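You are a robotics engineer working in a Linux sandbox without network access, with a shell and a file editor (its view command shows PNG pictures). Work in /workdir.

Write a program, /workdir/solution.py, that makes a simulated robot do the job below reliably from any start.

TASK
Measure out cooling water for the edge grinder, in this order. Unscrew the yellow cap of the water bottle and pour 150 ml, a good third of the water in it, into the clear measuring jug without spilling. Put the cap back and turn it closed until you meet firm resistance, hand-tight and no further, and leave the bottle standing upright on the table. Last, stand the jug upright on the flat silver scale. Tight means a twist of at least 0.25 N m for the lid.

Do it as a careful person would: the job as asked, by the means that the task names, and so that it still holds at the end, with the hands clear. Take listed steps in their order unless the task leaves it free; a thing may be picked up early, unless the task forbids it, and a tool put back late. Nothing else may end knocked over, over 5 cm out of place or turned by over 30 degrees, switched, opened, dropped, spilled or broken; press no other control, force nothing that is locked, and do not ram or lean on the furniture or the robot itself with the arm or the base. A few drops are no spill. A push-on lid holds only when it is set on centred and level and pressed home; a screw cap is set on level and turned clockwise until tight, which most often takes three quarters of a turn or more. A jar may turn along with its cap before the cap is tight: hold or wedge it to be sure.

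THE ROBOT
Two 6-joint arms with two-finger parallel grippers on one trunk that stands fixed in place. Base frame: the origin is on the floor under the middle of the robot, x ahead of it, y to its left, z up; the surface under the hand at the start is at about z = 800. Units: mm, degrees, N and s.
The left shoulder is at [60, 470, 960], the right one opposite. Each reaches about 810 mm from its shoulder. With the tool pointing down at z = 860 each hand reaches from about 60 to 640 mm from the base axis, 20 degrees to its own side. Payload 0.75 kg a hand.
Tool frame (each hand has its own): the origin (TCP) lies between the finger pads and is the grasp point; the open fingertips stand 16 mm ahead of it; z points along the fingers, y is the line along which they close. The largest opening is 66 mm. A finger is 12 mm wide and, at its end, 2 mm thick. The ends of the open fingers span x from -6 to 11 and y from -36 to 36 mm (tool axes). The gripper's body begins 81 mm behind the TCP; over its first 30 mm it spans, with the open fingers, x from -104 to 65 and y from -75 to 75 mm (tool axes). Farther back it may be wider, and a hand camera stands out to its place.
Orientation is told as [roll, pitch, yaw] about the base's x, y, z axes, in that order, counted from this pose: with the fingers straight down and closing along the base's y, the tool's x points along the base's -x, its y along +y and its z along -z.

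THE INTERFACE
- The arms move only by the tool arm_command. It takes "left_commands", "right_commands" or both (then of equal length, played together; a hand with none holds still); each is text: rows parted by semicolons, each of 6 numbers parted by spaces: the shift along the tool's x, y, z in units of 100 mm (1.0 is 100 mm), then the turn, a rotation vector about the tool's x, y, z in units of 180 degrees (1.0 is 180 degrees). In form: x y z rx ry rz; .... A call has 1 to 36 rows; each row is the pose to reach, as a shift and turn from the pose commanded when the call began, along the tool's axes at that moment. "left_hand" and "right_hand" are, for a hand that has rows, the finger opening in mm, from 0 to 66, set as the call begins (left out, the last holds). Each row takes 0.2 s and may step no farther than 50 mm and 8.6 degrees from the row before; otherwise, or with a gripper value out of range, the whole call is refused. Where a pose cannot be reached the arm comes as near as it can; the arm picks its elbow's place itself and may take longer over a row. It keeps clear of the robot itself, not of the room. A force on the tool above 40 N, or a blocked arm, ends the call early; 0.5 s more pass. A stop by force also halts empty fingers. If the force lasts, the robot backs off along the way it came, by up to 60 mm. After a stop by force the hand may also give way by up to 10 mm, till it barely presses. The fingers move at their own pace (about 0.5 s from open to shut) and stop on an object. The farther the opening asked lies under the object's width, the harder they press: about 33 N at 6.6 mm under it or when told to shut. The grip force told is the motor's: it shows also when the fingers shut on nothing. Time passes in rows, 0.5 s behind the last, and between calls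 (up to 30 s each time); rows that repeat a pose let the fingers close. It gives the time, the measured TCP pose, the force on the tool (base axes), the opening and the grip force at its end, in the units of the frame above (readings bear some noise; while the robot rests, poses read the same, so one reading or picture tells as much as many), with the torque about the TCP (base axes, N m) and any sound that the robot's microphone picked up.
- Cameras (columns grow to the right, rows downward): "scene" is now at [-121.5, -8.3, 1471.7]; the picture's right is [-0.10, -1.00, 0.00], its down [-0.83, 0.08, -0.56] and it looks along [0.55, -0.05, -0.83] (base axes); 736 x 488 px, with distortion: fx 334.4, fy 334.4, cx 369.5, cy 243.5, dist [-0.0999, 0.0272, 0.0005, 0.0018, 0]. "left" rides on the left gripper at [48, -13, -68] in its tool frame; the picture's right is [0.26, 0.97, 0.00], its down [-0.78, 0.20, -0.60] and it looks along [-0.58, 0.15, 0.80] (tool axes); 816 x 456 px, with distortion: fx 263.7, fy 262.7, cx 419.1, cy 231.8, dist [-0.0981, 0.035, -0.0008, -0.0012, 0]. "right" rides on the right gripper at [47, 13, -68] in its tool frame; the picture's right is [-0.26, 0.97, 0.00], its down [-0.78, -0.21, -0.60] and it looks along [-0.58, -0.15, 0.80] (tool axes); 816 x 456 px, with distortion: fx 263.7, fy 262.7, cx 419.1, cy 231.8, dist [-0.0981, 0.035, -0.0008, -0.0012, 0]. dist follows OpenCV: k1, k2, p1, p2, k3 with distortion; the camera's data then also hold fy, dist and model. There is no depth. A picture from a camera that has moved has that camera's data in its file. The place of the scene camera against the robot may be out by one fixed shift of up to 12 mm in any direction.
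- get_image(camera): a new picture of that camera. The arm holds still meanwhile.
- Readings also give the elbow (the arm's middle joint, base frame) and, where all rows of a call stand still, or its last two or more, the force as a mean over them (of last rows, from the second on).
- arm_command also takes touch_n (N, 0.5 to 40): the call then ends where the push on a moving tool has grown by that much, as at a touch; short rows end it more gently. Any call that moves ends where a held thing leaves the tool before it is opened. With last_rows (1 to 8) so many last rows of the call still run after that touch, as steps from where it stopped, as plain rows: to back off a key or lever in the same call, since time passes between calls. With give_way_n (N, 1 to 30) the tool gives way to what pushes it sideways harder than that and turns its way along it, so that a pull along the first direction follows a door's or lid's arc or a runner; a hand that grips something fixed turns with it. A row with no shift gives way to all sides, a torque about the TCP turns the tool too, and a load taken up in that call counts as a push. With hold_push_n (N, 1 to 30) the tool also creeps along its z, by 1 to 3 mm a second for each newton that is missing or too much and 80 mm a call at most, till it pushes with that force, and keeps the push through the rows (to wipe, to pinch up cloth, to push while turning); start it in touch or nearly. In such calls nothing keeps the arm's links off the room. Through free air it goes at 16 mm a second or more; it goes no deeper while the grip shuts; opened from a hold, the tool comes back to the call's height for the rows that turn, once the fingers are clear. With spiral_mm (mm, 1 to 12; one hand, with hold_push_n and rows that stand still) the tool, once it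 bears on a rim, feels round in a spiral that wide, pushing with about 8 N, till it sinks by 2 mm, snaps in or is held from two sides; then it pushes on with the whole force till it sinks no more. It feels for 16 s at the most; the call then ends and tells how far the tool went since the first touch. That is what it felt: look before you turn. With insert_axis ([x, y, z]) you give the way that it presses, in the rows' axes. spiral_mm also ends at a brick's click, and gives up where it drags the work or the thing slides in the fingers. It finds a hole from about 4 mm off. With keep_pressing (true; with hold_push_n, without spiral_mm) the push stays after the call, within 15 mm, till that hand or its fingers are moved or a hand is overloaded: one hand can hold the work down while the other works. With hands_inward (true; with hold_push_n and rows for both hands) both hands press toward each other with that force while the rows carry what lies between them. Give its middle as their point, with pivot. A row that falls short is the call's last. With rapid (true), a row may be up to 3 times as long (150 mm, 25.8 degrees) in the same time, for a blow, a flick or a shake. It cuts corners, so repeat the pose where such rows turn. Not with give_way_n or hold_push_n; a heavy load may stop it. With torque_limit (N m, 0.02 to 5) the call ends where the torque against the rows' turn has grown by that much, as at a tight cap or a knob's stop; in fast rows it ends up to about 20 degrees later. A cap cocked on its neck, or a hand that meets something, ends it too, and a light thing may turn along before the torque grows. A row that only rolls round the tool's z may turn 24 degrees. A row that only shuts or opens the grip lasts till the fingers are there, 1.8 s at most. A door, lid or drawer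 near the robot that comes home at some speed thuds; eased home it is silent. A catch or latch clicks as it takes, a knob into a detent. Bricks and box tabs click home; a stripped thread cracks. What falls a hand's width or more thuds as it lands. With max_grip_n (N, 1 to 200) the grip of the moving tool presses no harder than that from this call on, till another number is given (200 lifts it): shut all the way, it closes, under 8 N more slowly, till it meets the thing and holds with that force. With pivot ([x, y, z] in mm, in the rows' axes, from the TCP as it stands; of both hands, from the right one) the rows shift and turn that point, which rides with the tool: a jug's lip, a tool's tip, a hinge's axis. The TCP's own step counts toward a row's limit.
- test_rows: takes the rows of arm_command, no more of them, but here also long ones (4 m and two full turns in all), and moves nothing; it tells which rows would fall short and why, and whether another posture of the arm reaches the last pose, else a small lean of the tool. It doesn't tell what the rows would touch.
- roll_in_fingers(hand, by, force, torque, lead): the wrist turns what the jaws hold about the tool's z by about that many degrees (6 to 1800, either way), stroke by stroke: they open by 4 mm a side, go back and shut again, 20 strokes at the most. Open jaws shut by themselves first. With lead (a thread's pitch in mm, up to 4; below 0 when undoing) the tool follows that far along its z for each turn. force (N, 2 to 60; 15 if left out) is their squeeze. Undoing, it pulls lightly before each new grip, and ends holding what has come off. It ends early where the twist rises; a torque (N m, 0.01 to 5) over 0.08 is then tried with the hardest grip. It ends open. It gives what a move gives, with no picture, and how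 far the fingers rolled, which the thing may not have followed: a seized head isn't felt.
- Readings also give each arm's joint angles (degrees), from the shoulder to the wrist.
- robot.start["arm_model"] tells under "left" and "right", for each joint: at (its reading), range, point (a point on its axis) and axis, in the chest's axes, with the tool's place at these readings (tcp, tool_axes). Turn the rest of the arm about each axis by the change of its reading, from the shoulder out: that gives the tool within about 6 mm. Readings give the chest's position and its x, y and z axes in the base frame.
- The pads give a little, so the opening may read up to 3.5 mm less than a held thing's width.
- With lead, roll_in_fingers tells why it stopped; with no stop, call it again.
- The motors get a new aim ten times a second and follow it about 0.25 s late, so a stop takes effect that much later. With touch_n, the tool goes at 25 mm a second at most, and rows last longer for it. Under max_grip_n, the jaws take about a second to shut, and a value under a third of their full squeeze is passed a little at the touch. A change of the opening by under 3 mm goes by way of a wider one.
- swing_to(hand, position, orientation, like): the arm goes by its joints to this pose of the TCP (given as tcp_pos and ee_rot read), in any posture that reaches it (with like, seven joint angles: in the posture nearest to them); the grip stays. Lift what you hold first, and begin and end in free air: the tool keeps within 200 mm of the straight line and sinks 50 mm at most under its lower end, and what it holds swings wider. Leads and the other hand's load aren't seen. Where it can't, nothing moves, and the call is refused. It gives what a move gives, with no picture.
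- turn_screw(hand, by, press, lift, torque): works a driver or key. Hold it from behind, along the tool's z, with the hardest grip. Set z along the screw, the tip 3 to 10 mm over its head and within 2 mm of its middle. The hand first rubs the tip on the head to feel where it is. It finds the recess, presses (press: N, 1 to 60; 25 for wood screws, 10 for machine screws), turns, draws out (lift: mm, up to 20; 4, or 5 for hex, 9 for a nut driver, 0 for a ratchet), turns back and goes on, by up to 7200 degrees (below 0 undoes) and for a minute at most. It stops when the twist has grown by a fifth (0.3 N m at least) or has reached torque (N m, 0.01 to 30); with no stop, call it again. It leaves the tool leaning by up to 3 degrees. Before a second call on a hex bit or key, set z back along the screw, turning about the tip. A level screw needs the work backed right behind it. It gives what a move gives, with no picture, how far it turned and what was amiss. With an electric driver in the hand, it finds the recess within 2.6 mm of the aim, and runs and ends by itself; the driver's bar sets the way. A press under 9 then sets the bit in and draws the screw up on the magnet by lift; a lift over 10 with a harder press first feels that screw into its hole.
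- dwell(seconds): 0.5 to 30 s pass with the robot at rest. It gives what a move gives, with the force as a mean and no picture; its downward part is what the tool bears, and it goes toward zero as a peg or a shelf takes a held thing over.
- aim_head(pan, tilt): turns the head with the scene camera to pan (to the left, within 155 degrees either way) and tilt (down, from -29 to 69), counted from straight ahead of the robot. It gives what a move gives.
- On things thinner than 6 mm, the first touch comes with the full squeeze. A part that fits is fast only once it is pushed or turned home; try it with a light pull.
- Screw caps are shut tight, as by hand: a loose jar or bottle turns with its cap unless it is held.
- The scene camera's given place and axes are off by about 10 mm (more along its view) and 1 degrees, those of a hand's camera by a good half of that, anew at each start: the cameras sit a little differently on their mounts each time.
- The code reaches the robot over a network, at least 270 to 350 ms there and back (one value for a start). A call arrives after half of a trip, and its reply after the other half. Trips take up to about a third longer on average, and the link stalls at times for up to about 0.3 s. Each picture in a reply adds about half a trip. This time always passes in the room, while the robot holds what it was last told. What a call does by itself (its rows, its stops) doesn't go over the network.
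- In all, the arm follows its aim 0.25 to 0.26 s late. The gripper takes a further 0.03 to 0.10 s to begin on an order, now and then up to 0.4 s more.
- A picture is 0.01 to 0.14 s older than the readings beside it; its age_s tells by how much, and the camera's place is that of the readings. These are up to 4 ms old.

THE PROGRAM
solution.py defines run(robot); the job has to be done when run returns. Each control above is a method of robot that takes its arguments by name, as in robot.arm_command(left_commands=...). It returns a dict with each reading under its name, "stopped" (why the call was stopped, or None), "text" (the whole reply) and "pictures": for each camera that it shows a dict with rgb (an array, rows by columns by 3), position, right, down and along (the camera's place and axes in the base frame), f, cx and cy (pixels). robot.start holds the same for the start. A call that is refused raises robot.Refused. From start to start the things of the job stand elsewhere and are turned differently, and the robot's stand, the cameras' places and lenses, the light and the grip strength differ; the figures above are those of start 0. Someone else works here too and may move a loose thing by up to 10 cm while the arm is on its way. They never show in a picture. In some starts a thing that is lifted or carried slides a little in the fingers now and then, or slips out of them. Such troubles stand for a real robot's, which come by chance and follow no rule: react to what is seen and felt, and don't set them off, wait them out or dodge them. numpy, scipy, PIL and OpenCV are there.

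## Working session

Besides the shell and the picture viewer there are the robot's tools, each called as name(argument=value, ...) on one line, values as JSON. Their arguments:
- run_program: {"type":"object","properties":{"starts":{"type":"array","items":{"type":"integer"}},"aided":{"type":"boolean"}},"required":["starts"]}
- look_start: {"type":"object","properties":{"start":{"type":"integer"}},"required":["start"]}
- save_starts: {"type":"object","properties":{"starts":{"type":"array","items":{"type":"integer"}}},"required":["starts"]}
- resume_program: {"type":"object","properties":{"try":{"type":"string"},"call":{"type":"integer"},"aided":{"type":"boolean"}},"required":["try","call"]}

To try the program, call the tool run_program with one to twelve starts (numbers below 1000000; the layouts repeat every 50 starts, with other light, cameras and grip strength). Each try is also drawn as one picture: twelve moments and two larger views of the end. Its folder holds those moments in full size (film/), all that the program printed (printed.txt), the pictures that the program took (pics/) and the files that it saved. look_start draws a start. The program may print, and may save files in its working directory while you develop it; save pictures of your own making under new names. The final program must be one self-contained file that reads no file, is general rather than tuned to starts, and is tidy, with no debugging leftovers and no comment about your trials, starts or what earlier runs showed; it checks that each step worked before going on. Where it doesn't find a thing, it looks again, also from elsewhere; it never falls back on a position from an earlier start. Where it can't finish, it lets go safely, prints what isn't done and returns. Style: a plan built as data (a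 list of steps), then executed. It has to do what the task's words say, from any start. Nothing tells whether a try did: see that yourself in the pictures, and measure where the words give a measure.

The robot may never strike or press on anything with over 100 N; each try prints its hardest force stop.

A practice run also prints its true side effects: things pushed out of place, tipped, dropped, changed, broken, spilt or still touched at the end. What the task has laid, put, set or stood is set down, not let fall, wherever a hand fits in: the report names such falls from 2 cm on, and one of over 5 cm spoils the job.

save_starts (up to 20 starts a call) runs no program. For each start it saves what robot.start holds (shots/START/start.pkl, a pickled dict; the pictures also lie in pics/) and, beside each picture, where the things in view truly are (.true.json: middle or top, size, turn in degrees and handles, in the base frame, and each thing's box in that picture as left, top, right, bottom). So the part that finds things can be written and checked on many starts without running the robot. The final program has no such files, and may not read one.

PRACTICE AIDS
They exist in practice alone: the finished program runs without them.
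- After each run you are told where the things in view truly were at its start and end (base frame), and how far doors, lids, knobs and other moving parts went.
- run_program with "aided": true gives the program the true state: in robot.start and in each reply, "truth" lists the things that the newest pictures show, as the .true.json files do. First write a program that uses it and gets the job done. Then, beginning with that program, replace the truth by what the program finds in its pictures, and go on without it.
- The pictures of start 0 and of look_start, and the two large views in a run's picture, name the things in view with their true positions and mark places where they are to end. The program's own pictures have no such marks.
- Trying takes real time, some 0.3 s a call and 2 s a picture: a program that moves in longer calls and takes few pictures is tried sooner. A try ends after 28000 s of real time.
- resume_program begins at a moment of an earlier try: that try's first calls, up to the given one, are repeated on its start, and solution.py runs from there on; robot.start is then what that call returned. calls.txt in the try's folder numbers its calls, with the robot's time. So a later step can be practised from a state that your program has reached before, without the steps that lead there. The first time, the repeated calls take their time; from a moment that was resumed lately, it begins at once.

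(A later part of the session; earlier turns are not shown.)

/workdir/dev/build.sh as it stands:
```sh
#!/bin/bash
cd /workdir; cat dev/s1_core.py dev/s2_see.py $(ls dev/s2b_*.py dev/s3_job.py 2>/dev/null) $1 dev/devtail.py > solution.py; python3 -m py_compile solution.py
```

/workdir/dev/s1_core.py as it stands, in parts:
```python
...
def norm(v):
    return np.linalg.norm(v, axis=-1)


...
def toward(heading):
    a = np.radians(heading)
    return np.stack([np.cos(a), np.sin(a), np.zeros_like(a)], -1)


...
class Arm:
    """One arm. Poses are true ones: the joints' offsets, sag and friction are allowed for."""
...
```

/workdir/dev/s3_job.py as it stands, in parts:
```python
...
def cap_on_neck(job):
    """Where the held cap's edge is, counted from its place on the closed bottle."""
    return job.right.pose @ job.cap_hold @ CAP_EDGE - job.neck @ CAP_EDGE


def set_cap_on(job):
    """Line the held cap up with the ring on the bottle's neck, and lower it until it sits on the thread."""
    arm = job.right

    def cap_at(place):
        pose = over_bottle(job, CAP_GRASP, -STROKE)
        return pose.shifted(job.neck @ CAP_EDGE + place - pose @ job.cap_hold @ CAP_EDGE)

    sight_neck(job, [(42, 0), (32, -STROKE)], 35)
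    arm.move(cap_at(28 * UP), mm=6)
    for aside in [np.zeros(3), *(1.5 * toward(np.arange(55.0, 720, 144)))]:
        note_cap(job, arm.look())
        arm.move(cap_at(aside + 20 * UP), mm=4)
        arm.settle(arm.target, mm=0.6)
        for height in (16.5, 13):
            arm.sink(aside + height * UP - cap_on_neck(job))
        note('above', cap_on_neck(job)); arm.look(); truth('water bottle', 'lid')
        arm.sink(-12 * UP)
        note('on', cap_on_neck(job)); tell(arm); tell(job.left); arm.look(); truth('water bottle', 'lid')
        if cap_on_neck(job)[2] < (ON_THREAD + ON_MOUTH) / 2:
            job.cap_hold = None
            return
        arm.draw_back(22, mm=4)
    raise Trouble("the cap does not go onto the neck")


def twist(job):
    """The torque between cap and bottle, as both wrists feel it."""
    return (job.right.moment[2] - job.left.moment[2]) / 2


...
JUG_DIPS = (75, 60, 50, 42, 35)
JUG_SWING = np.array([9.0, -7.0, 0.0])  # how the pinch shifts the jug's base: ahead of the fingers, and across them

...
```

```bash
cd /workdir && cat > dev/t55.py <<'E'
import re,glob,sys,numpy as np
np.set_printoptions(precision=0,suppress=True,linewidth=200)
num=lambda s: np.array([float(x) for x in re.findall(r'-?\d+\.?\d*',s)])
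R=[]
for r in sorted(sum([glob.glob(f'runs/{p}_*') for p in sys.argv[1:]],[])):
    T=open(r+'/n.txt').read()
    for part in T.split('] leg (')[1:]:
        if '] over ' not in part: continue
        l=part.split('\n')[0]; v=num(l); arm='left' if 'left' in l else 'right'; m=re.findall(r'\]   jug \[([^]]*)\]',part)
        if not m: continue
        sh=np.array([60,470 if arm=='left' else -470]); h=np.arctan2(*(v[4:6]-sh)[::-1])+np.radians(v[3]+5*v[1]); d=num(m[-1])[:2]-v[4:6]
        R.append((v[0],arm,v[1],round(d@[np.cos(h),np.sin(h)]),round(v[1]*d@[-np.sin(h),np.cos(h)]),r[5:]))
for x in sorted(R): print(*x,end=' | ')
E
python3 dev/t55.py 015 016 017 018 019
```

```text
35.0 left -1.0 -4 2 019_start25 | 35.0 left 1.0 -9 5 019_start22 | 42.0 left -1.0 -7 10 017_start4 | 42.0 left -1.0 -1 2 017_start17 | 42.0 left 1.0 -8 7 016_start13 | 42.0 left 1.0 -7 8 018_start21 | 42.0 left 1.0 -6 6 017_start8 | 42.0 left 1.0 -5 7 017_start1 | 50.0 left -1.0 16 9 016_start12 | 50.0 left 1.0 5 4 017_start2 | 50.0 right -1.0 5 0 018_start26 | 50.0 right 1.0 13 2 019_start26 | 60.0 left 1.0 0 1 017_start15 | 60.0 left 1.0 2 4 016_start19 | 60.0 right -1.0 0 0 019_start24 | 60.0 right -1.0 3 1 018_start25 | 60.0 right -1.0 8 1 018_start24 | 60.0 right 1.0 0 1 018_start23 | 60.0 right 1.0 0 4 016_start13 | 60.0 right 1.0 10 2 019_start23 | 75.0 left 1.0 -6 8 018_start20 | 75.0 right -1.0 -6 2 018_start27 | 75.0 right 1.0 -5 5 018_start20 | 
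```

```bash
cd /workdir && sed -i 's/np.array(\[9.0, -7.0, 0.0\])/np.array([8.0, -3.5, 0.0])/' dev/s3_job.py && python3 - <<'E'
s=open('dev/s3_job.py').read(); f=s[s.index('def set_cap_on'):s.index('def twist')]
f=f.replace("for aside in [np.zeros(3), *(1.5 * toward(np.arange(55.0, 720, 144)))]:","for k,aside in enumerate([np.zeros(3),*(1.3*toward(np.arange(58.,360,90))),np.zeros(3), *(1.5 * toward(np.arange(55.0, 720, 144)))]):").replace("if cap_on_neck(job)[2] <","if k>4 and cap_on_neck(job)[2] <")
open('dev/x21.py','w').write('\n'+f+'''
_sj=stand_jug; FLAG=[]
def stand_jug(job):
    if not FLAG:
        FLAG.append(2)
        if norm(job.jug.p[:2]-[529,67])<22: job.arms=[job.right]
    else: job.arms=[job.left,job.right]
    _sj(job)
''')
E
dev/build.sh dev/x21.py
```

```text
(no output)
```

run_program(starts=[22,23,24,13,26,20], aided=true)

```text
start 22: the program ran to its end; ended at 1056 s after 533 calls; force stops 0; side effects: none; picture: runs/021_start22/film.png
truly, at the start (base frame, mm): water bottle middle [386.0, 46.0, 906.0], turned -27.0 degrees; measuring jug middle [620.0, 67.0, 872.0], turned 158.0 degrees; bench scale pan top [458.0, -140.0, 818.0], turned -90.0 degrees; lid middle [386.0, 46.0, 1010.0], turned -27.0 degrees; bench scale tare button middle [354.0, -195.0, 819.0], slid to -0.0 (shut 0.0, open 2.0); bench scale middle [440.0, -140.0, 809.0], turned -90.0 degrees; first square of the single glass strip middle [302.0, -297.0, 802.0], turned -91.0 degrees; second square of the single glass strip middle [411.0, -299.0, 802.0], turned -91.0 degrees
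truly, at the end (base frame, mm): water bottle middle [418.0, 142.0, 906.0], turned -22.0 degrees; measuring jug middle [623.0, 68.0, 872.0], turned 157.0 degrees; bench scale pan top [458.0, -140.0, 818.0], turned -90.0 degrees; lid middle [350.0, -399.0, 806.0], turned 71.0 degrees; single glass square middle [311.0, -475.0, 802.0], turned -84.0 degrees; first square of the single glass strip middle [302.0, -297.0, 802.0], turned -91.0 degrees; second square of the single glass strip middle [411.0, -299.0, 802.0], turned -91.0 degrees; bench scale tare button middle [354.0, -195.0, 819.0], slid to -0.0 (shut 0.0, open 2.0); top square of the stack middle [675.0, 365.0, 973.0], turned -89.0 degrees; stacked glass square middle [674.0, 367.0, 963.0], turned -90.0 degrees; stacked glass square middle [677.0, 365.0, 968.0], turned -90.0 degrees; stacked glass square middle [674.0, 366.0, 958.0], turned -90.0 degrees
truly, parts that move: bench scale tare button slides from 0 (shut) to 2 (open) mm: -0 at the start, -0 to -0 on the way, -0 at the end
Trouble: the cap does not go onto the neck.
Trouble: the cap does not go onto the neck.
Trouble: the cap does not go onto the neck.
Not done: screw the cap back on; stand the bottle on the table; see that the water is in the jug; stand the jug on the scale.
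cpu 41

start 23: the program ran to its end; ended at 752 s after 371 calls; force stops 0; side effects: none; picture: runs/021_start23/film.png
truly, at the start (base frame, mm): water bottle middle [520.0, 239.0, 906.0], turned -117.0 degrees; measuring jug middle [352.0, 106.0, 872.0], turned 125.0 degrees; bench scale pan top [408.0, -140.0, 818.0], turned -90.0 degrees; lid middle [520.0, 239.0, 1010.0], turned -117.0 degrees; single glass square middle [258.0, -467.0, 802.0], turned -83.0 degrees; first square of the single glass strip middle [252.0, -297.0, 802.0], turned -91.0 degrees; second square of the single glass strip middle [361.0, -299.0, 802.0], turned -91.0 degrees; top square of the stack middle [625.0, 366.0, 973.0], turned -89.0 degrees; stacked glass square middle [627.0, 365.0, 968.0], turned -90.0 degrees; stacked glass square middle [624.0, 367.0, 963.0], turned -90.0 degrees; stacked glass square middle [624.0, 366.0, 958.0], turned -90.0 degrees; stacked glass square middle [624.0, 364.0, 953.0], turned -89.0 degrees; stacked glass square middle [624.0, 365.0, 948.0], turned -89.0 degrees; stacked glass square middle [624.0, 366.0, 943.0], turned -89.0 degrees; stacked glass square middle [622.0, 365.0, 938.0], turned -89.0 degrees; third square of the single glass strip middle [470.0, -301.0, 802.0], turned -91.0 degrees
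truly, at the end (base frame, mm): water bottle middle [522.0, 238.0, 906.0], turned -127.0 degrees; measuring jug middle [413.0, -122.0, 890.0], turned 81.0 degrees; bench scale pan top [408.0, -140.0, 818.0], turned -90.0 degrees; lid middle [522.0, 238.0, 1010.0], turned -69.0 degrees; single glass square middle [258.0, -467.0, 802.0], turned -83.0 degrees; first square of the single glass strip middle [252.0, -297.0, 802.0], turned -91.0 degrees; second square of the single glass strip middle [361.0, -299.0, 802.0], turned -91.0 degrees; top square of the stack middle [625.0, 366.0, 973.0], turned -89.0 degrees; bench scale tare button middle [304.0, -195.0, 819.0], slid to -0.0 (shut 0.0, open 2.0); stacked glass square middle [627.0, 365.0, 968.0], turned -90.0 degrees; stacked glass square middle [624.0, 367.0, 963.0], turned -90.0 degrees; stacked glass square middle [624.0, 366.0, 958.0], turned -90.0 degrees; stacked glass square middle [624.0, 364.0, 953.0], turned -89.0 degrees; stacked glass square middle [624.0, 365.0, 948.0], turned -89.0 degrees; stacked glass square middle [624.0, 366.0, 943.0], turned -89.0 degrees; stacked glass square middle [622.0, 365.0, 938.0], turned -89.0 degrees
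truly, parts that move: bench scale tare button slides from 0 (shut) to 2 (open) mm: -0 at the start, -0 to -0 on the way, -0 at the end
Trouble: the cap does not go onto the neck.
cpu 41

start 24: the program ran to its end; ended at 506 s after 235 calls; force stops 0; side effects: none; picture: runs/021_start24/film.png
truly, at the start (base frame, mm): water bottle middle [537.0, 196.0, 906.0], turned 178.0 degrees; measuring jug middle [404.0, 53.0, 872.0], turned 160.0 degrees; bench scale pan top [458.0, -190.0, 818.0], turned -90.0 degrees; lid middle [537.0, 196.0, 1010.0], turned 178.0 degrees; single glass square middle [308.0, -517.0, 802.0], turned -83.0 degrees; first square of the single glass strip middle [302.0, -347.0, 802.0], turned -91.0 degrees; second square of the single glass strip middle [411.0, -349.0, 802.0], turned -91.0 degrees; bench scale tare button middle [354.0, -245.0, 819.0], slid to -0.0 (shut 0.0, open 2.0); third square of the single glass strip middle [520.0, -351.0, 802.0], turned -91.0 degrees; top square of the stack middle [675.0, 316.0, 973.0], turned -89.0 degrees; stacked glass square middle [677.0, 315.0, 968.0], turned -90.0 degrees; stacked glass square middle [674.0, 317.0, 963.0], turned -90.0 degrees; stacked glass square middle [674.0, 316.0, 958.0], turned -90.0 degrees; stacked glass square middle [674.0, 314.0, 953.0], turned -89.0 degrees
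truly, at the end (base frame, mm): water bottle middle [537.0, 196.0, 906.0], turned 175.0 degrees; measuring jug middle [443.0, -187.0, 890.0], turned 179.0 degrees; bench scale pan top [458.0, -190.0, 818.0], turned -90.0 degrees; lid middle [537.0, 196.0, 1010.0], turned -127.0 degrees; first square of the single glass strip middle [302.0, -347.0, 802.0], turned -91.0 degrees; single glass square middle [308.0, -517.0, 802.0], turned -83.0 degrees; bench scale tare button middle [354.0, -245.0, 819.0], slid to -0.0 (shut 0.0, open 2.0); second square of the single glass strip middle [411.0, -349.0, 802.0], turned -91.0 degrees
truly, parts that move: bench scale tare button slides from 0 (shut) to 2 (open) mm: -0 at the start, -0 to -0 on the way, -0 at the end
cpu 37

start 13: the program ran to its end; ended at 741 s after 365 calls; force stops 0; side effects: none; picture: runs/021_start13/film.png
truly, at the start (base frame, mm): water bottle middle [436.0, 160.0, 906.0], turned -141.0 degrees; measuring jug middle [558.0, 24.0, 872.0], turned -179.0 degrees; bench scale pan top [458.0, -140.0, 818.0], turned -90.0 degrees; lid middle [436.0, 160.0, 1010.0], turned -141.0 degrees; bench scale tare button middle [354.0, -195.0, 819.0], slid to -0.0 (shut 0.0, open 2.0); bench scale middle [440.0, -140.0, 809.0], turned -90.0 degrees; first square of the single glass strip middle [302.0, -297.0, 802.0], turned -91.0 degrees; second square of the single glass strip middle [411.0, -299.0, 802.0], turned -91.0 degrees
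truly, at the end (base frame, mm): water bottle middle [456.0, 250.0, 906.0], turned -129.0 degrees; measuring jug middle [441.0, -131.0, 890.0], turned 169.0 degrees; bench scale pan top [458.0, -140.0, 818.0], turned -90.0 degrees; lid middle [456.0, 250.0, 1010.0], turned -77.0 degrees; single glass square middle [308.0, -467.0, 802.0], turned -83.0 degrees; first square of the single glass strip middle [302.0, -297.0, 802.0], turned -91.0 degrees; second square of the single glass strip middle [411.0, -299.0, 802.0], turned -91.0 degrees; bench scale tare button middle [354.0, -195.0, 819.0], slid to -0.0 (shut 0.0, open 2.0)
truly, parts that move: bench scale tare button slides from 0 (shut) to 2 (open) mm: -0 at the start, -0 to -0 on the way, -0 at the end
Trouble: the cap does not go onto the neck.
cpu 39

start 26: the program ran to its end; ended at 486 s after 224 calls; force stops 0; side effects: none; picture: runs/021_start26/film.png
truly, at the start (base frame, mm): water bottle middle [530.0, 209.0, 906.0], turned -9.0 degrees; measuring jug middle [525.0, 20.0, 872.0], turned 0.0 degrees; bench scale pan top [458.0, -140.0, 818.0], turned -90.0 degrees; lid middle [530.0, 209.0, 1010.0], turned -9.0 degrees; single glass square middle [308.0, -467.0, 802.0], turned -83.0 degrees; first square of the single glass strip middle [302.0, -297.0, 802.0], turned -91.0 degrees; second square of the single glass strip middle [411.0, -299.0, 802.0], turned -91.0 degrees; bench scale tare button middle [354.0, -195.0, 819.0], slid to -0.0 (shut 0.0, open 2.0); top square of the stack middle [675.0, 366.0, 973.0], turned -89.0 degrees; stacked glass square middle [677.0, 365.0, 968.0], turned -90.0 degrees; third square of the single glass strip middle [520.0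, -301.0, 802.0], turned -91.0 degrees; stacked glass square middle [674.0, 367.0, 963.0], turned -90.0 degrees
truly, at the end (base frame, mm): water bottle middle [532.0, 209.0, 906.0], turned -10.0 degrees; measuring jug middle [482.0, -139.0, 890.0], turned -13.0 degrees; bench scale pan top [458.0, -140.0, 818.0], turned -90.0 degrees; lid middle [532.0, 209.0, 1010.0], turned 46.0 degrees; single glass square middle [308.0, -467.0, 802.0], turned -83.0 degrees; first square of the single glass strip middle [302.0, -297.0, 802.0], turned -91.0 degrees; second square of the single glass strip middle [411.0, -299.0, 802.0], turned -91.0 degrees; bench scale tare button middle [354.0, -195.0, 819.0], slid to -0.0 (shut 0.0, open 2.0); top square of the stack middle [675.0, 366.0, 973.0], turned -89.0 degrees; stacked glass square middle [677.0, 365.0, 968.0], turned -90.0 degrees; stacked glass square middle [674.0, 367.0, 963.0], turned -90.0 degrees; stacked glass square middle [674.0, 366.0, 958.0], turned -90.0 degrees; stacked glass square middle [674.0, 364.0, 953.0], turned -89.0 degrees
truly, parts that move: bench scale tare button slides from 0 (shut) to 2 (open) mm: -0 at the start, -0 to -0 on the way, -0 at the end
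cpu 34

start 20: the program ran to its end; ended at 534 s after 242 calls; force stops 0; side effects: none; picture: runs/021_start20/film.png
truly, at the start (base frame, mm): water bottle middle [357.0, 77.0, 906.0], turned -75.0 degrees; measuring jug middle [544.0, 64.0, 872.0], turned -13.0 degrees; bench scale pan top [408.0, -190.0, 818.0], turned -90.0 degrees; lid middle [357.0, 77.0, 1010.0], turned -75.0 degrees; bench scale tare button middle [304.0, -245.0, 819.0], slid to -0.0 (shut 0.0, open 2.0); bench scale middle [390.0, -190.0, 809.0], turned -90.0 degrees; first square of the single glass strip middle [252.0, -347.0, 802.0], turned -91.0 degrees; second square of the single glass strip middle [361.0, -349.0, 802.0], turned -91.0 degrees; top square of the stack middle [625.0, 315.0, 973.0], turned -89.0 degrees; stacked glass square middle [627.0, 315.0, 968.0], turned -90.0 degrees; stacked glass square middle [624.0, 317.0, 963.0], turned -90.0 degrees; stacked glass square middle [624.0, 316.0, 958.0], turned -90.0 degrees; stacked glass square middle [624.0, 314.0, 953.0], turned -89.0 degrees
truly, at the end (base frame, mm): water bottle middle [286.0, 86.0, 906.0], turned -83.0 degrees; measuring jug middle [422.0, -189.0, 890.0], turned 35.0 degrees; bench scale pan top [408.0, -190.0, 818.0], turned -90.0 degrees; lid middle [286.0, 86.0, 1010.0], turned -28.0 degrees; first square of the single glass strip middle [252.0, -347.0, 802.0], turned -91.0 degrees; second square of the single glass strip middle [361.0, -349.0, 802.0], turned -91.0 degrees; bench scale tare button middle [304.0, -245.0, 819.0], slid to -0.0 (shut 0.0, open 2.0); single glass square middle [258.0, -517.0, 802.0], turned -83.0 degrees; top square of the stack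 middle [625.0, 315.0, 973.0], turned -89.0 degrees; stacked glass square middle [627.0, 315.0, 968.0], turned -90.0 degrees; stacked glass square middle [624.0, 317.0, 963.0], turned -90.0 degrees; stacked glass square middle [624.0, 316.0, 958.0], turned -90.0 degrees; stacked glass square middle [624.0, 314.0, 953.0], turned -89.0 degrees; stacked glass square middle [624.0, 315.0, 948.0], turned -89.0 degrees; stacked glass square middle [624.0, 315.0, 943.0], turned -89.0 degrees; stacked glass square middle [622.0, 315.0, 938.0], turned -89.0 degrees
truly, parts that move: bench scale tare button slides from 0 (shut) to 2 (open) mm: -0 at the start, -0 to -0 on the way, -0 at the end
cpu 34
```

```bash
cd /workdir
cat > dev/t56.py <<'E'
import re,glob,sys,numpy as np
num=lambda s: np.array([float(x) for x in re.findall(r'-?\d+\.?\d*',s)])
for r in sorted(glob.glob(f'runs/{sys.argv[1]}*')):
    L=open(r+'/n.txt').read().split('\n'); print(r); n=0
    for i,l in enumerate(L):
        if 'TROUBLE' in l: print('  T')
        m=re.search(r'\] (above|on) \[([^]]*)\]',l)
        if m:
            B,C=[num(next(x for x in L[i:] if k in x).split(k)[1]) for k in('TRUE water bottle','TRUE lid')]; e=num(m.group(2)); n+=1
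            if n<=2*int(sys.argv[2]): print('  %4.1f %4.1f %4.1f true %2d %2d %3d t%d/%d'%(*e,*(C-B)[:3],B[4],C[4]),end='\n' if m.group(1)=='on' else ' ->')
E
python3 dev/t56.py 021 13
```

```text
runs/021_start13
  -0.5 -0.5 12.4 true  0 -1 117 t1/1 ->  -1.3 -0.4  9.2 true  0 -1 113 t1/1
   1.1  0.6 10.1 true  2  1 115 t1/1 ->   1.0  0.8  8.4 true  2  0 113 t1/1
  -1.1  0.3 14.0 true  0  0 119 t1/1 ->  -1.1  0.1  8.6 true  0  0 113 t1/1
  -0.1 -1.8 12.4 true  1 -2 117 t1/1 ->  -0.2 -1.1 12.7 true  1 -3 117 t1/0
   0.8 -1.7 13.0 true  1 -2 117 t2/0 ->   0.3 -0.3 12.3 true  2 -2 116 t2/0
   0.3 -0.5 12.6 true  1  0 117 t2/0 ->   0.4 -0.3 12.2 true  2 -1 117 t2/0
   1.2  1.8 11.5 true  3  1 116 t3/0 ->   1.2  2.0 11.8 true  3  0 116 t2/0
  -1.6 -0.1 12.1 true  0 -1 116 t3/0 ->  -1.5 -0.8 11.9 true  0 -3 116 t2/0
   1.4 -0.6 11.7 true  3 -1 116 t3/0 ->   1.4 -0.2 11.5 true  2 -3 116 t2/0
  -0.9  0.9 11.6 true  0 -1 117 t3/0 ->  -0.7  1.5 11.7 true  0 -1 116 t3/0
  -0.5 -1.5 13.0 true  2 -3 117 t3/0 ->  -0.2 -1.5 12.0 true  1 -4 116 t3/0
  T
   0.2 -0.8 13.1 true  1  0 116 t1/1 ->  -0.3 -1.6 10.0 true  1 -1 113 t1/1
   1.2  0.8 11.6 true  1  2 115 t1/0 ->   0.5  0.2  3.9 true  1  1 107 t1/1
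runs/021_start20
   0.5  0.6 12.2 true  0  3 115 t1/1 ->   0.5  0.6  3.4 true  0  2 107 t1/1
   1.3  1.6 14.6 true  1  4 118 t1/1 ->   1.6  1.4 10.1 true  1  3 113 t0/2
  -1.2  0.3 13.5 true -2  2 116 t1/1 ->  -0.8  1.2  9.7 true -2  2 112 t0/1
  -0.3 -1.1 12.0 true -1  0 115 t1/1 ->  -0.2 -1.2 10.1 true  0 -1 113 t0/1
   1.0 -0.8 11.6 true  0  0 114 t1/1 ->   0.5 -1.1  9.9 true  0 -1 113 t1/1
  -0.3  0.0 13.0 true -1  1 116 t1/1 ->  -1.1 -1.5  9.6 true -1  0 113 t1/1
   1.3  2.1 16.6 true  0  4 119 t2/1 ->   0.1  0.8  3.3 true  0  2 107 t1/1
runs/021_start22
  -0.2 -0.5 13.2 true  0  0 116 t0/1 ->  -0.4  0.2  3.7 true  0  0 107 t0/0
   0.6  0.8 15.3 true  1  2 118 t1/1 ->  -0.3  0.9  3.9 true  0  1 106 t1/1
  -0.8  1.4 12.6 true  0  2 116 t1/1 ->  -0.6  1.3  3.6 true  0  1 107 t1/1
  -0.6 -2.0 14.6 true  0 -1 117 t1/1 ->  -0.7 -1.5 11.0 true -1 -2 114 t1/1
   1.5 -0.4 13.2 true  1  0 116 t1/1 ->   1.7 -0.7 10.7 true  2 -1 113 t0/1
   0.2 -1.1 12.7 true  1 -2 115 t1/1 ->  -0.0 -1.2 10.6 true  1 -2 113 t1/1
   1.5  1.2 13.2 true  2  1 117 t1/1 ->   1.9  0.5 10.7 true  2 -1 113 t1/1
  -1.4 -0.4 13.0 true -1 -1 116 t1/1 ->  -1.0 -0.6 10.5 true  0 -2 113 t1/1
   2.1 -0.2 13.0 true  2  0 116 t1/1 ->   2.3 -0.9 10.5 true  3 -2 113 t1/1
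   0.0  0.9 12.6 true  0  1 115 t1/1 ->  -0.1  0.6  9.9 true  0 -1 113 t1/1
   0.4 -1.5 13.8 true  1 -2 117 t2/1 ->   1.1 -2.0 10.1 true  1 -3 113 t1/1
  T
   0.7 -1.0 13.2 true  1  1 116 t2/2 ->   1.1 -0.9 10.4 true  1  1 113 t1/2
   2.0  1.7 11.9 true  2  3 115 t1/1 ->   1.6  0.5 10.3 true  1  2 113 t1/1
  T
  T
runs/021_start23
   0.7 -0.4 14.0 true  0  2 116 t1/1 ->   0.1  0.4  3.7 true  0  2 106 t1/1
   0.6  0.8 10.4 true  0  3 113 t1/1 ->  -0.0  1.1  3.2 true  0  2 106 t1/1
  -1.2  0.6 13.5 true  0  2 117 t2/1 ->  -0.0  1.4  3.0 true  0  2 106 t1/1
  -0.5 -0.5 13.4 true  0  1 117 t2/1 ->  -0.9 -0.1  9.4 true  0  1 113 t1/1
   0.8 -1.5 13.6 true  1 -1 116 t2/0 ->  -0.1 -0.0 13.0 true  0  0 116 t2/0
   0.4  0.4 12.6 true  1  1 116 t2/1 ->  -0.7  2.3 12.4 true  0  0 116 t2/1
   1.3  1.2 12.2 true  2  1 116 t3/1 ->   0.8  2.7 12.0 true  1  2 116 t3/1
  -1.6 -0.7 12.2 true  0 -1 116 t4/1 ->  -1.4 -0.2 12.0 true -1 -2 116 t3/1
   1.3  0.0 11.8 true  2  0 116 t4/1 ->   0.7  0.3 11.7 true  1 -2 116 t4/1
  -1.3  0.8 12.2 true -1  0 116 t5/1 ->  -2.5  2.6 11.6 true -2  0 116 t5/1
   0.1 -2.2 11.4 true  2 -3 115 t6/1 ->  -0.0 -1.1  8.2 true  1 -4 113 t5/1
  T
   0.8 -0.1 13.6 true  0  4 116 t2/2 ->   0.3 -0.9  4.4 true  0  3 107 t2/1
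   0.1  0.8 14.7 true -1  5 117 t2/2 ->   0.2  0.8 11.0 true -1  5 113 t1/2
runs/021_start24
   0.4  0.1 13.2 true  0  0 116 t0/0 ->   0.3  0.3  3.5 true -1  0 106 t0/0
   0.3  0.8 13.5 true  0  1 117 t0/1 ->   0.4  1.0  5.4 true  0  1 108 t0/1
  -1.3  0.6 14.4 true -2  0 117 t0/1 ->  -0.2  0.2  3.4 true -1  0 107 t0/0
  -1.7 -1.0 12.9 true -3  0 116 t0/1 ->  -1.8 -1.0 10.1 true -2 -1 113 t0/1
   1.6 -1.0 13.7 true  1 -1 117 t0/1 ->   1.3 -1.0 10.1 true  1 -1 113 t0/2
  -0.0 -0.9 12.5 true -1 -1 115 t0/1 ->   0.5 -0.7  3.6 true -1  0 106 t1/1
runs/021_start26
   0.6 -1.0 13.5 true  1  0 115 t0/0 ->  -0.0 -0.1  5.0 true  0  0 107 t0/0
   1.1  1.3 13.1 true  1  2 115 t0/0 ->   1.1  1.2 11.4 true  0  0 113 t1/0
  -1.2  0.6 12.4 true -1  0 114 t0/1 ->  -0.2  0.0  5.1 true -1 -1 106 t1/1
  -0.7 -0.7 13.3 true  0 -1 115 t0/0 ->  -0.1  0.2  5.1 true -1  0 106 t0/0
   0.8 -0.4 13.2 true  1  0 114 t0/1 ->  -0.0 -0.8  5.4 true  0  0 107 t0/0
  -0.4 -0.5 13.7 true -1  0 115 t0/1 ->  -0.3  0.2  5.3 true  0  0 107 t0/1
```

```bash
cd /workdir && awk 'f||/screw the cap back/{f=1;print}' runs/021_start13/n.txt | sed -n 1,60p | cut -c1-175 | grep -v "yellow 2"
```

```text
[93 232] == screw the cap back on
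[95 232]   jug at [-0.6  0.   0. ] 180.0 score 6.39
[95 232] carry 1004.36 26.3 100
[98 245]   label [ 1.5  1.2 -0.8 -0.  -0.5  0. ] share 0.92 1.71 [ 0.  1.  0.  0. -3.  0.]
[98 245] station left [ 255.7 -163.   987.8] err [-0.5  0.9 -2.2] [ 0.4  0.2 -0.2] q [ 73.  36.  91.  -0. -37.   0.] F [-2.3  4.  -7.4] [-0.41, -0.07, 0.08] w 56.0 31.5
[98 245]   TRUE water bottle [252.0, -156.0, 1003.0] -174.0 1 [896.0, 1110.0]
[100 250] neck shift [0.4 5.3 3.7] [0.2 5.4 5.3] axis [-0.2  0.6 57.3]
[102 257] neck shift [-0.1  5.7  3.1] [0.2 5.5 5.3] axis [-0.3  0.6 57.3]
[104 260]   yellow 3 [  0.   -0.1 213.5] moved [0. 0. 0.] share 0.83
[111 273] above [-0.5 -0.5 12.4]
[112 273]   TRUE water bottle [253.0, -156.0, 1008.0] -174.0 1 [901.0, 1115.0]
[112 273]   TRUE lid [253.0, -157.0, 1125.0] 143.0 1 [1118.0, 1132.0]
[113 277] on [-1.3 -0.4  9.2]
[113 277]  right [ 253.8 -153.6 1124.2] err [0.1 0.2 5.7] [ 1.  -0.5  0. ] q [  59.    5.   72.   -1.  104. -158.] F [1.9 6.3 9.2] [-0.01, -0.08, -0.01] w 29.8 32.2
[113 277]  left [ 256.2 -163.3  990.7] err [-0.1  0.6  0.6] [ 0.1  0.1 -0.3] q [ 73.  35.  91.  -1. -37.   1.] F [-0.2 -1.1 -3.7] [0.16, 0.12, 0.04] w 56.0 31.9
[114 277]   TRUE water bottle [253.0, -156.0, 1006.0] -174.0 1 [899.0, 1113.0]
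[114 277]   TRUE lid [253.0, -157.0, 1119.0] 143.0 1 [1112.0, 1126.0]
[116 280]   yellow 3 [  0.   -0.1 213.5] moved [ 0.  0. -0.] share 0.83
[123 293] above [ 1.1  0.6 10.1]
[124 293]   TRUE water bottle [253.0, -156.0, 1008.0] -174.0 1 [901.0, 1115.0]
[124 293]   TRUE lid [255.0, -155.0, 1123.0] 143.0 1 [1116.0, 1130.0]
[125 297] on [1.  0.8 8.4]
[125 297]  right [ 255.3 -152.4 1123.4] err [-0.6 -0.9  6.1] [ 1.  -0.6 -0. ] q [  59.    4.   72.   -1.  104. -158.] F [-5.2 -8.2 -6. ] [0.46, -0.23, 0.03] w 29.8 32.9
[125 297]  left [ 255.9 -163.1  990.7] err [-0.4  0.8  0.6] [ 0.2 -0.2 -0.3] q [ 73.  35.  91.  -1. -37.   0.] F [-0.1 -1.5 -3.3] [0.35, 0.12, 0.09] w 56.0 31.8
[126 297]   TRUE water bottle [252.0, -156.0, 1006.0] -174.0 1 [899.0, 1113.0]
[126 297]   TRUE lid [254.0, -156.0, 1119.0] 143.0 1 [1112.0, 1125.0]
[128 300]   yellow 3 [  0.1  -0.1 213.4] moved [ 0.   0.  -0.1] share 0.79
[131 307] above [-1.1  0.3 14. ]
[132 307]   TRUE water bottle [253.0, -156.0, 1007.0] -174.0 1 [900.0, 1115.0]
[132 307]   TRUE lid [253.0, -156.0, 1126.0] 143.0 1 [1119.0, 1133.0]
[133 310] on [-1.1  0.1  8.6]
[133 310]  right [ 253.6 -153.  1124. ] err [-0.3 -0.9  5.2] [ 0.9 -0.5 -0.2] q [  59.    4.   72.   -1.  104. -158.] F [0.1 1.5 4.9] [0.07, 0.08, 0.06] w 29.8 33.2
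[133 310]  left [ 256.  -163.3  991.2] err [-0.2  0.6  1.1] [ 0.1 -0.  -0.3] q [ 73.  35.  91.  -1. -37.   0.] F [ 0.2 -2.  -3.2] [0.25, 0.09, -0.02] w 56.0 32.2
[134 310]   TRUE water bottle [253.0, -156.0, 1006.0] -174.0 1 [899.0, 1113.0]
[134 310]   TRUE lid [253.0, -156.0, 1119.0] 143.0 1 [1112.0, 1126.0]
[136 314]   yellow 3 [  0.1  -0.1 213.3] moved [-0. -0. -0.] share 0.81
[143 326] above [-0.1 -1.8 12.4]
[144 326]   TRUE water bottle [253.0, -156.0, 1008.0] -174.0 1 [901.0, 1116.0]
[144 326]   TRUE lid [254.0, -158.0, 1125.0] 143.0 1 [1118.0, 1132.0]
[145 330] on [-0.2 -1.1 12.7]
[145 330]  right [ 253.7 -155.3 1124.7] err [-0.3 -0.9  5.9] [ 1.2 -0.6 -0.1] q [  59.    4.   73.   -0.  104. -159.] F [1.1 0.7 5. ] [0.23, -0.04, 0.02] w 29.8 33.2
[145 330]  left [ 255.5 -163.2  987.9] err [-0.7  0.7 -2.2] [ 0.6 -0.1 -0.3] q [ 73.  36.  91.  -1. -37.   0.] F [ 0.2 -1.2 -5. ] [0.32, 0.1, 0.06] w 56.0 32.4
[146 330]   TRUE water bottle [252.0, -156.0, 1003.0] -174.0 1 [896.0, 1110.0]
[146 330]   TRUE lid [253.0, -159.0, 1120.0] 143.0 0 [1113.0, 1126.0]
[148 333]   yellow 3 [  0.1  -0.1 213.3] moved [ 0.   0.  -0.1] share 0.85
[155 346] above [ 0.8 -1.7 13. ]
[156 346]   TRUE water bottle [253.0, -156.0, 1007.0] -174.0 2 [899.0, 1114.0]
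[156 346]   TRUE lid [254.0, -158.0, 1124.0] 143.0 0 [1117.0, 1130.0]
[157 350] on [ 0.3 -0.3 12.3]
[157 350]  right [ 255.  -154.5 1124.4] err [-0.8 -0.4  6.8] [ 1.2 -0.5  0.1] q [  58.    4.   73.   -0.  103. -159.] F [2.7 7.2 9.7] [-0.07, 0.12, -0.07] w 29.8 32.8
[157 350]  left [ 256.1 -163.2  987.9] err [-0.1  0.7 -2.2] [ 0.6 -0.1 -0.3] q [ 73.  36.  91.  -1. -37.   0.] F [ 0.3 -1.5 -5.1] [0.2, 0.03, 0.07] w 56.0 31.5
[158 350]   TRUE water bottle [252.0, -156.0, 1003.0] -174.0 2 [895.0, 1110.0]
[158 350]   TRUE lid [254.0, -158.0, 1119.0] 143.0 0 [1113.0, 1126.0]
[160 353]   yellow 3 [  0.   -0.1 213.4] moved [-0.1 -0.   0.1] share 0.81
[165 362] above [ 0.3 -0.5 12.6]
[166 362]   TRUE water bottle [253.0, -156.0, 1006.0] -174.0 2 [898.0, 1114.0]
[166 362]   TRUE lid [254.0, -156.0, 1123.0] 143.0 0 [1117.0, 1130.0]
[167 366] on [ 0.4 -0.3 12.2]
```

```bash
cd /workdir && wc -l dev/s*.py && cat dev/build.sh
```

```text
  413 dev/s1_core.py
  366 dev/s2_see.py
  106 dev/s2b_find.py
  873 dev/s3_job.py
    2 dev/st0.py
   10 dev/summ.py
 1770 total
#!/bin/bash
cd /workdir; cat dev/s1_core.py dev/s2_see.py $(ls dev/s2b_*.py dev/s3_job.py 2>/dev/null) $1 dev/devtail.py > solution.py; python3 -m py_compile solution.py
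```

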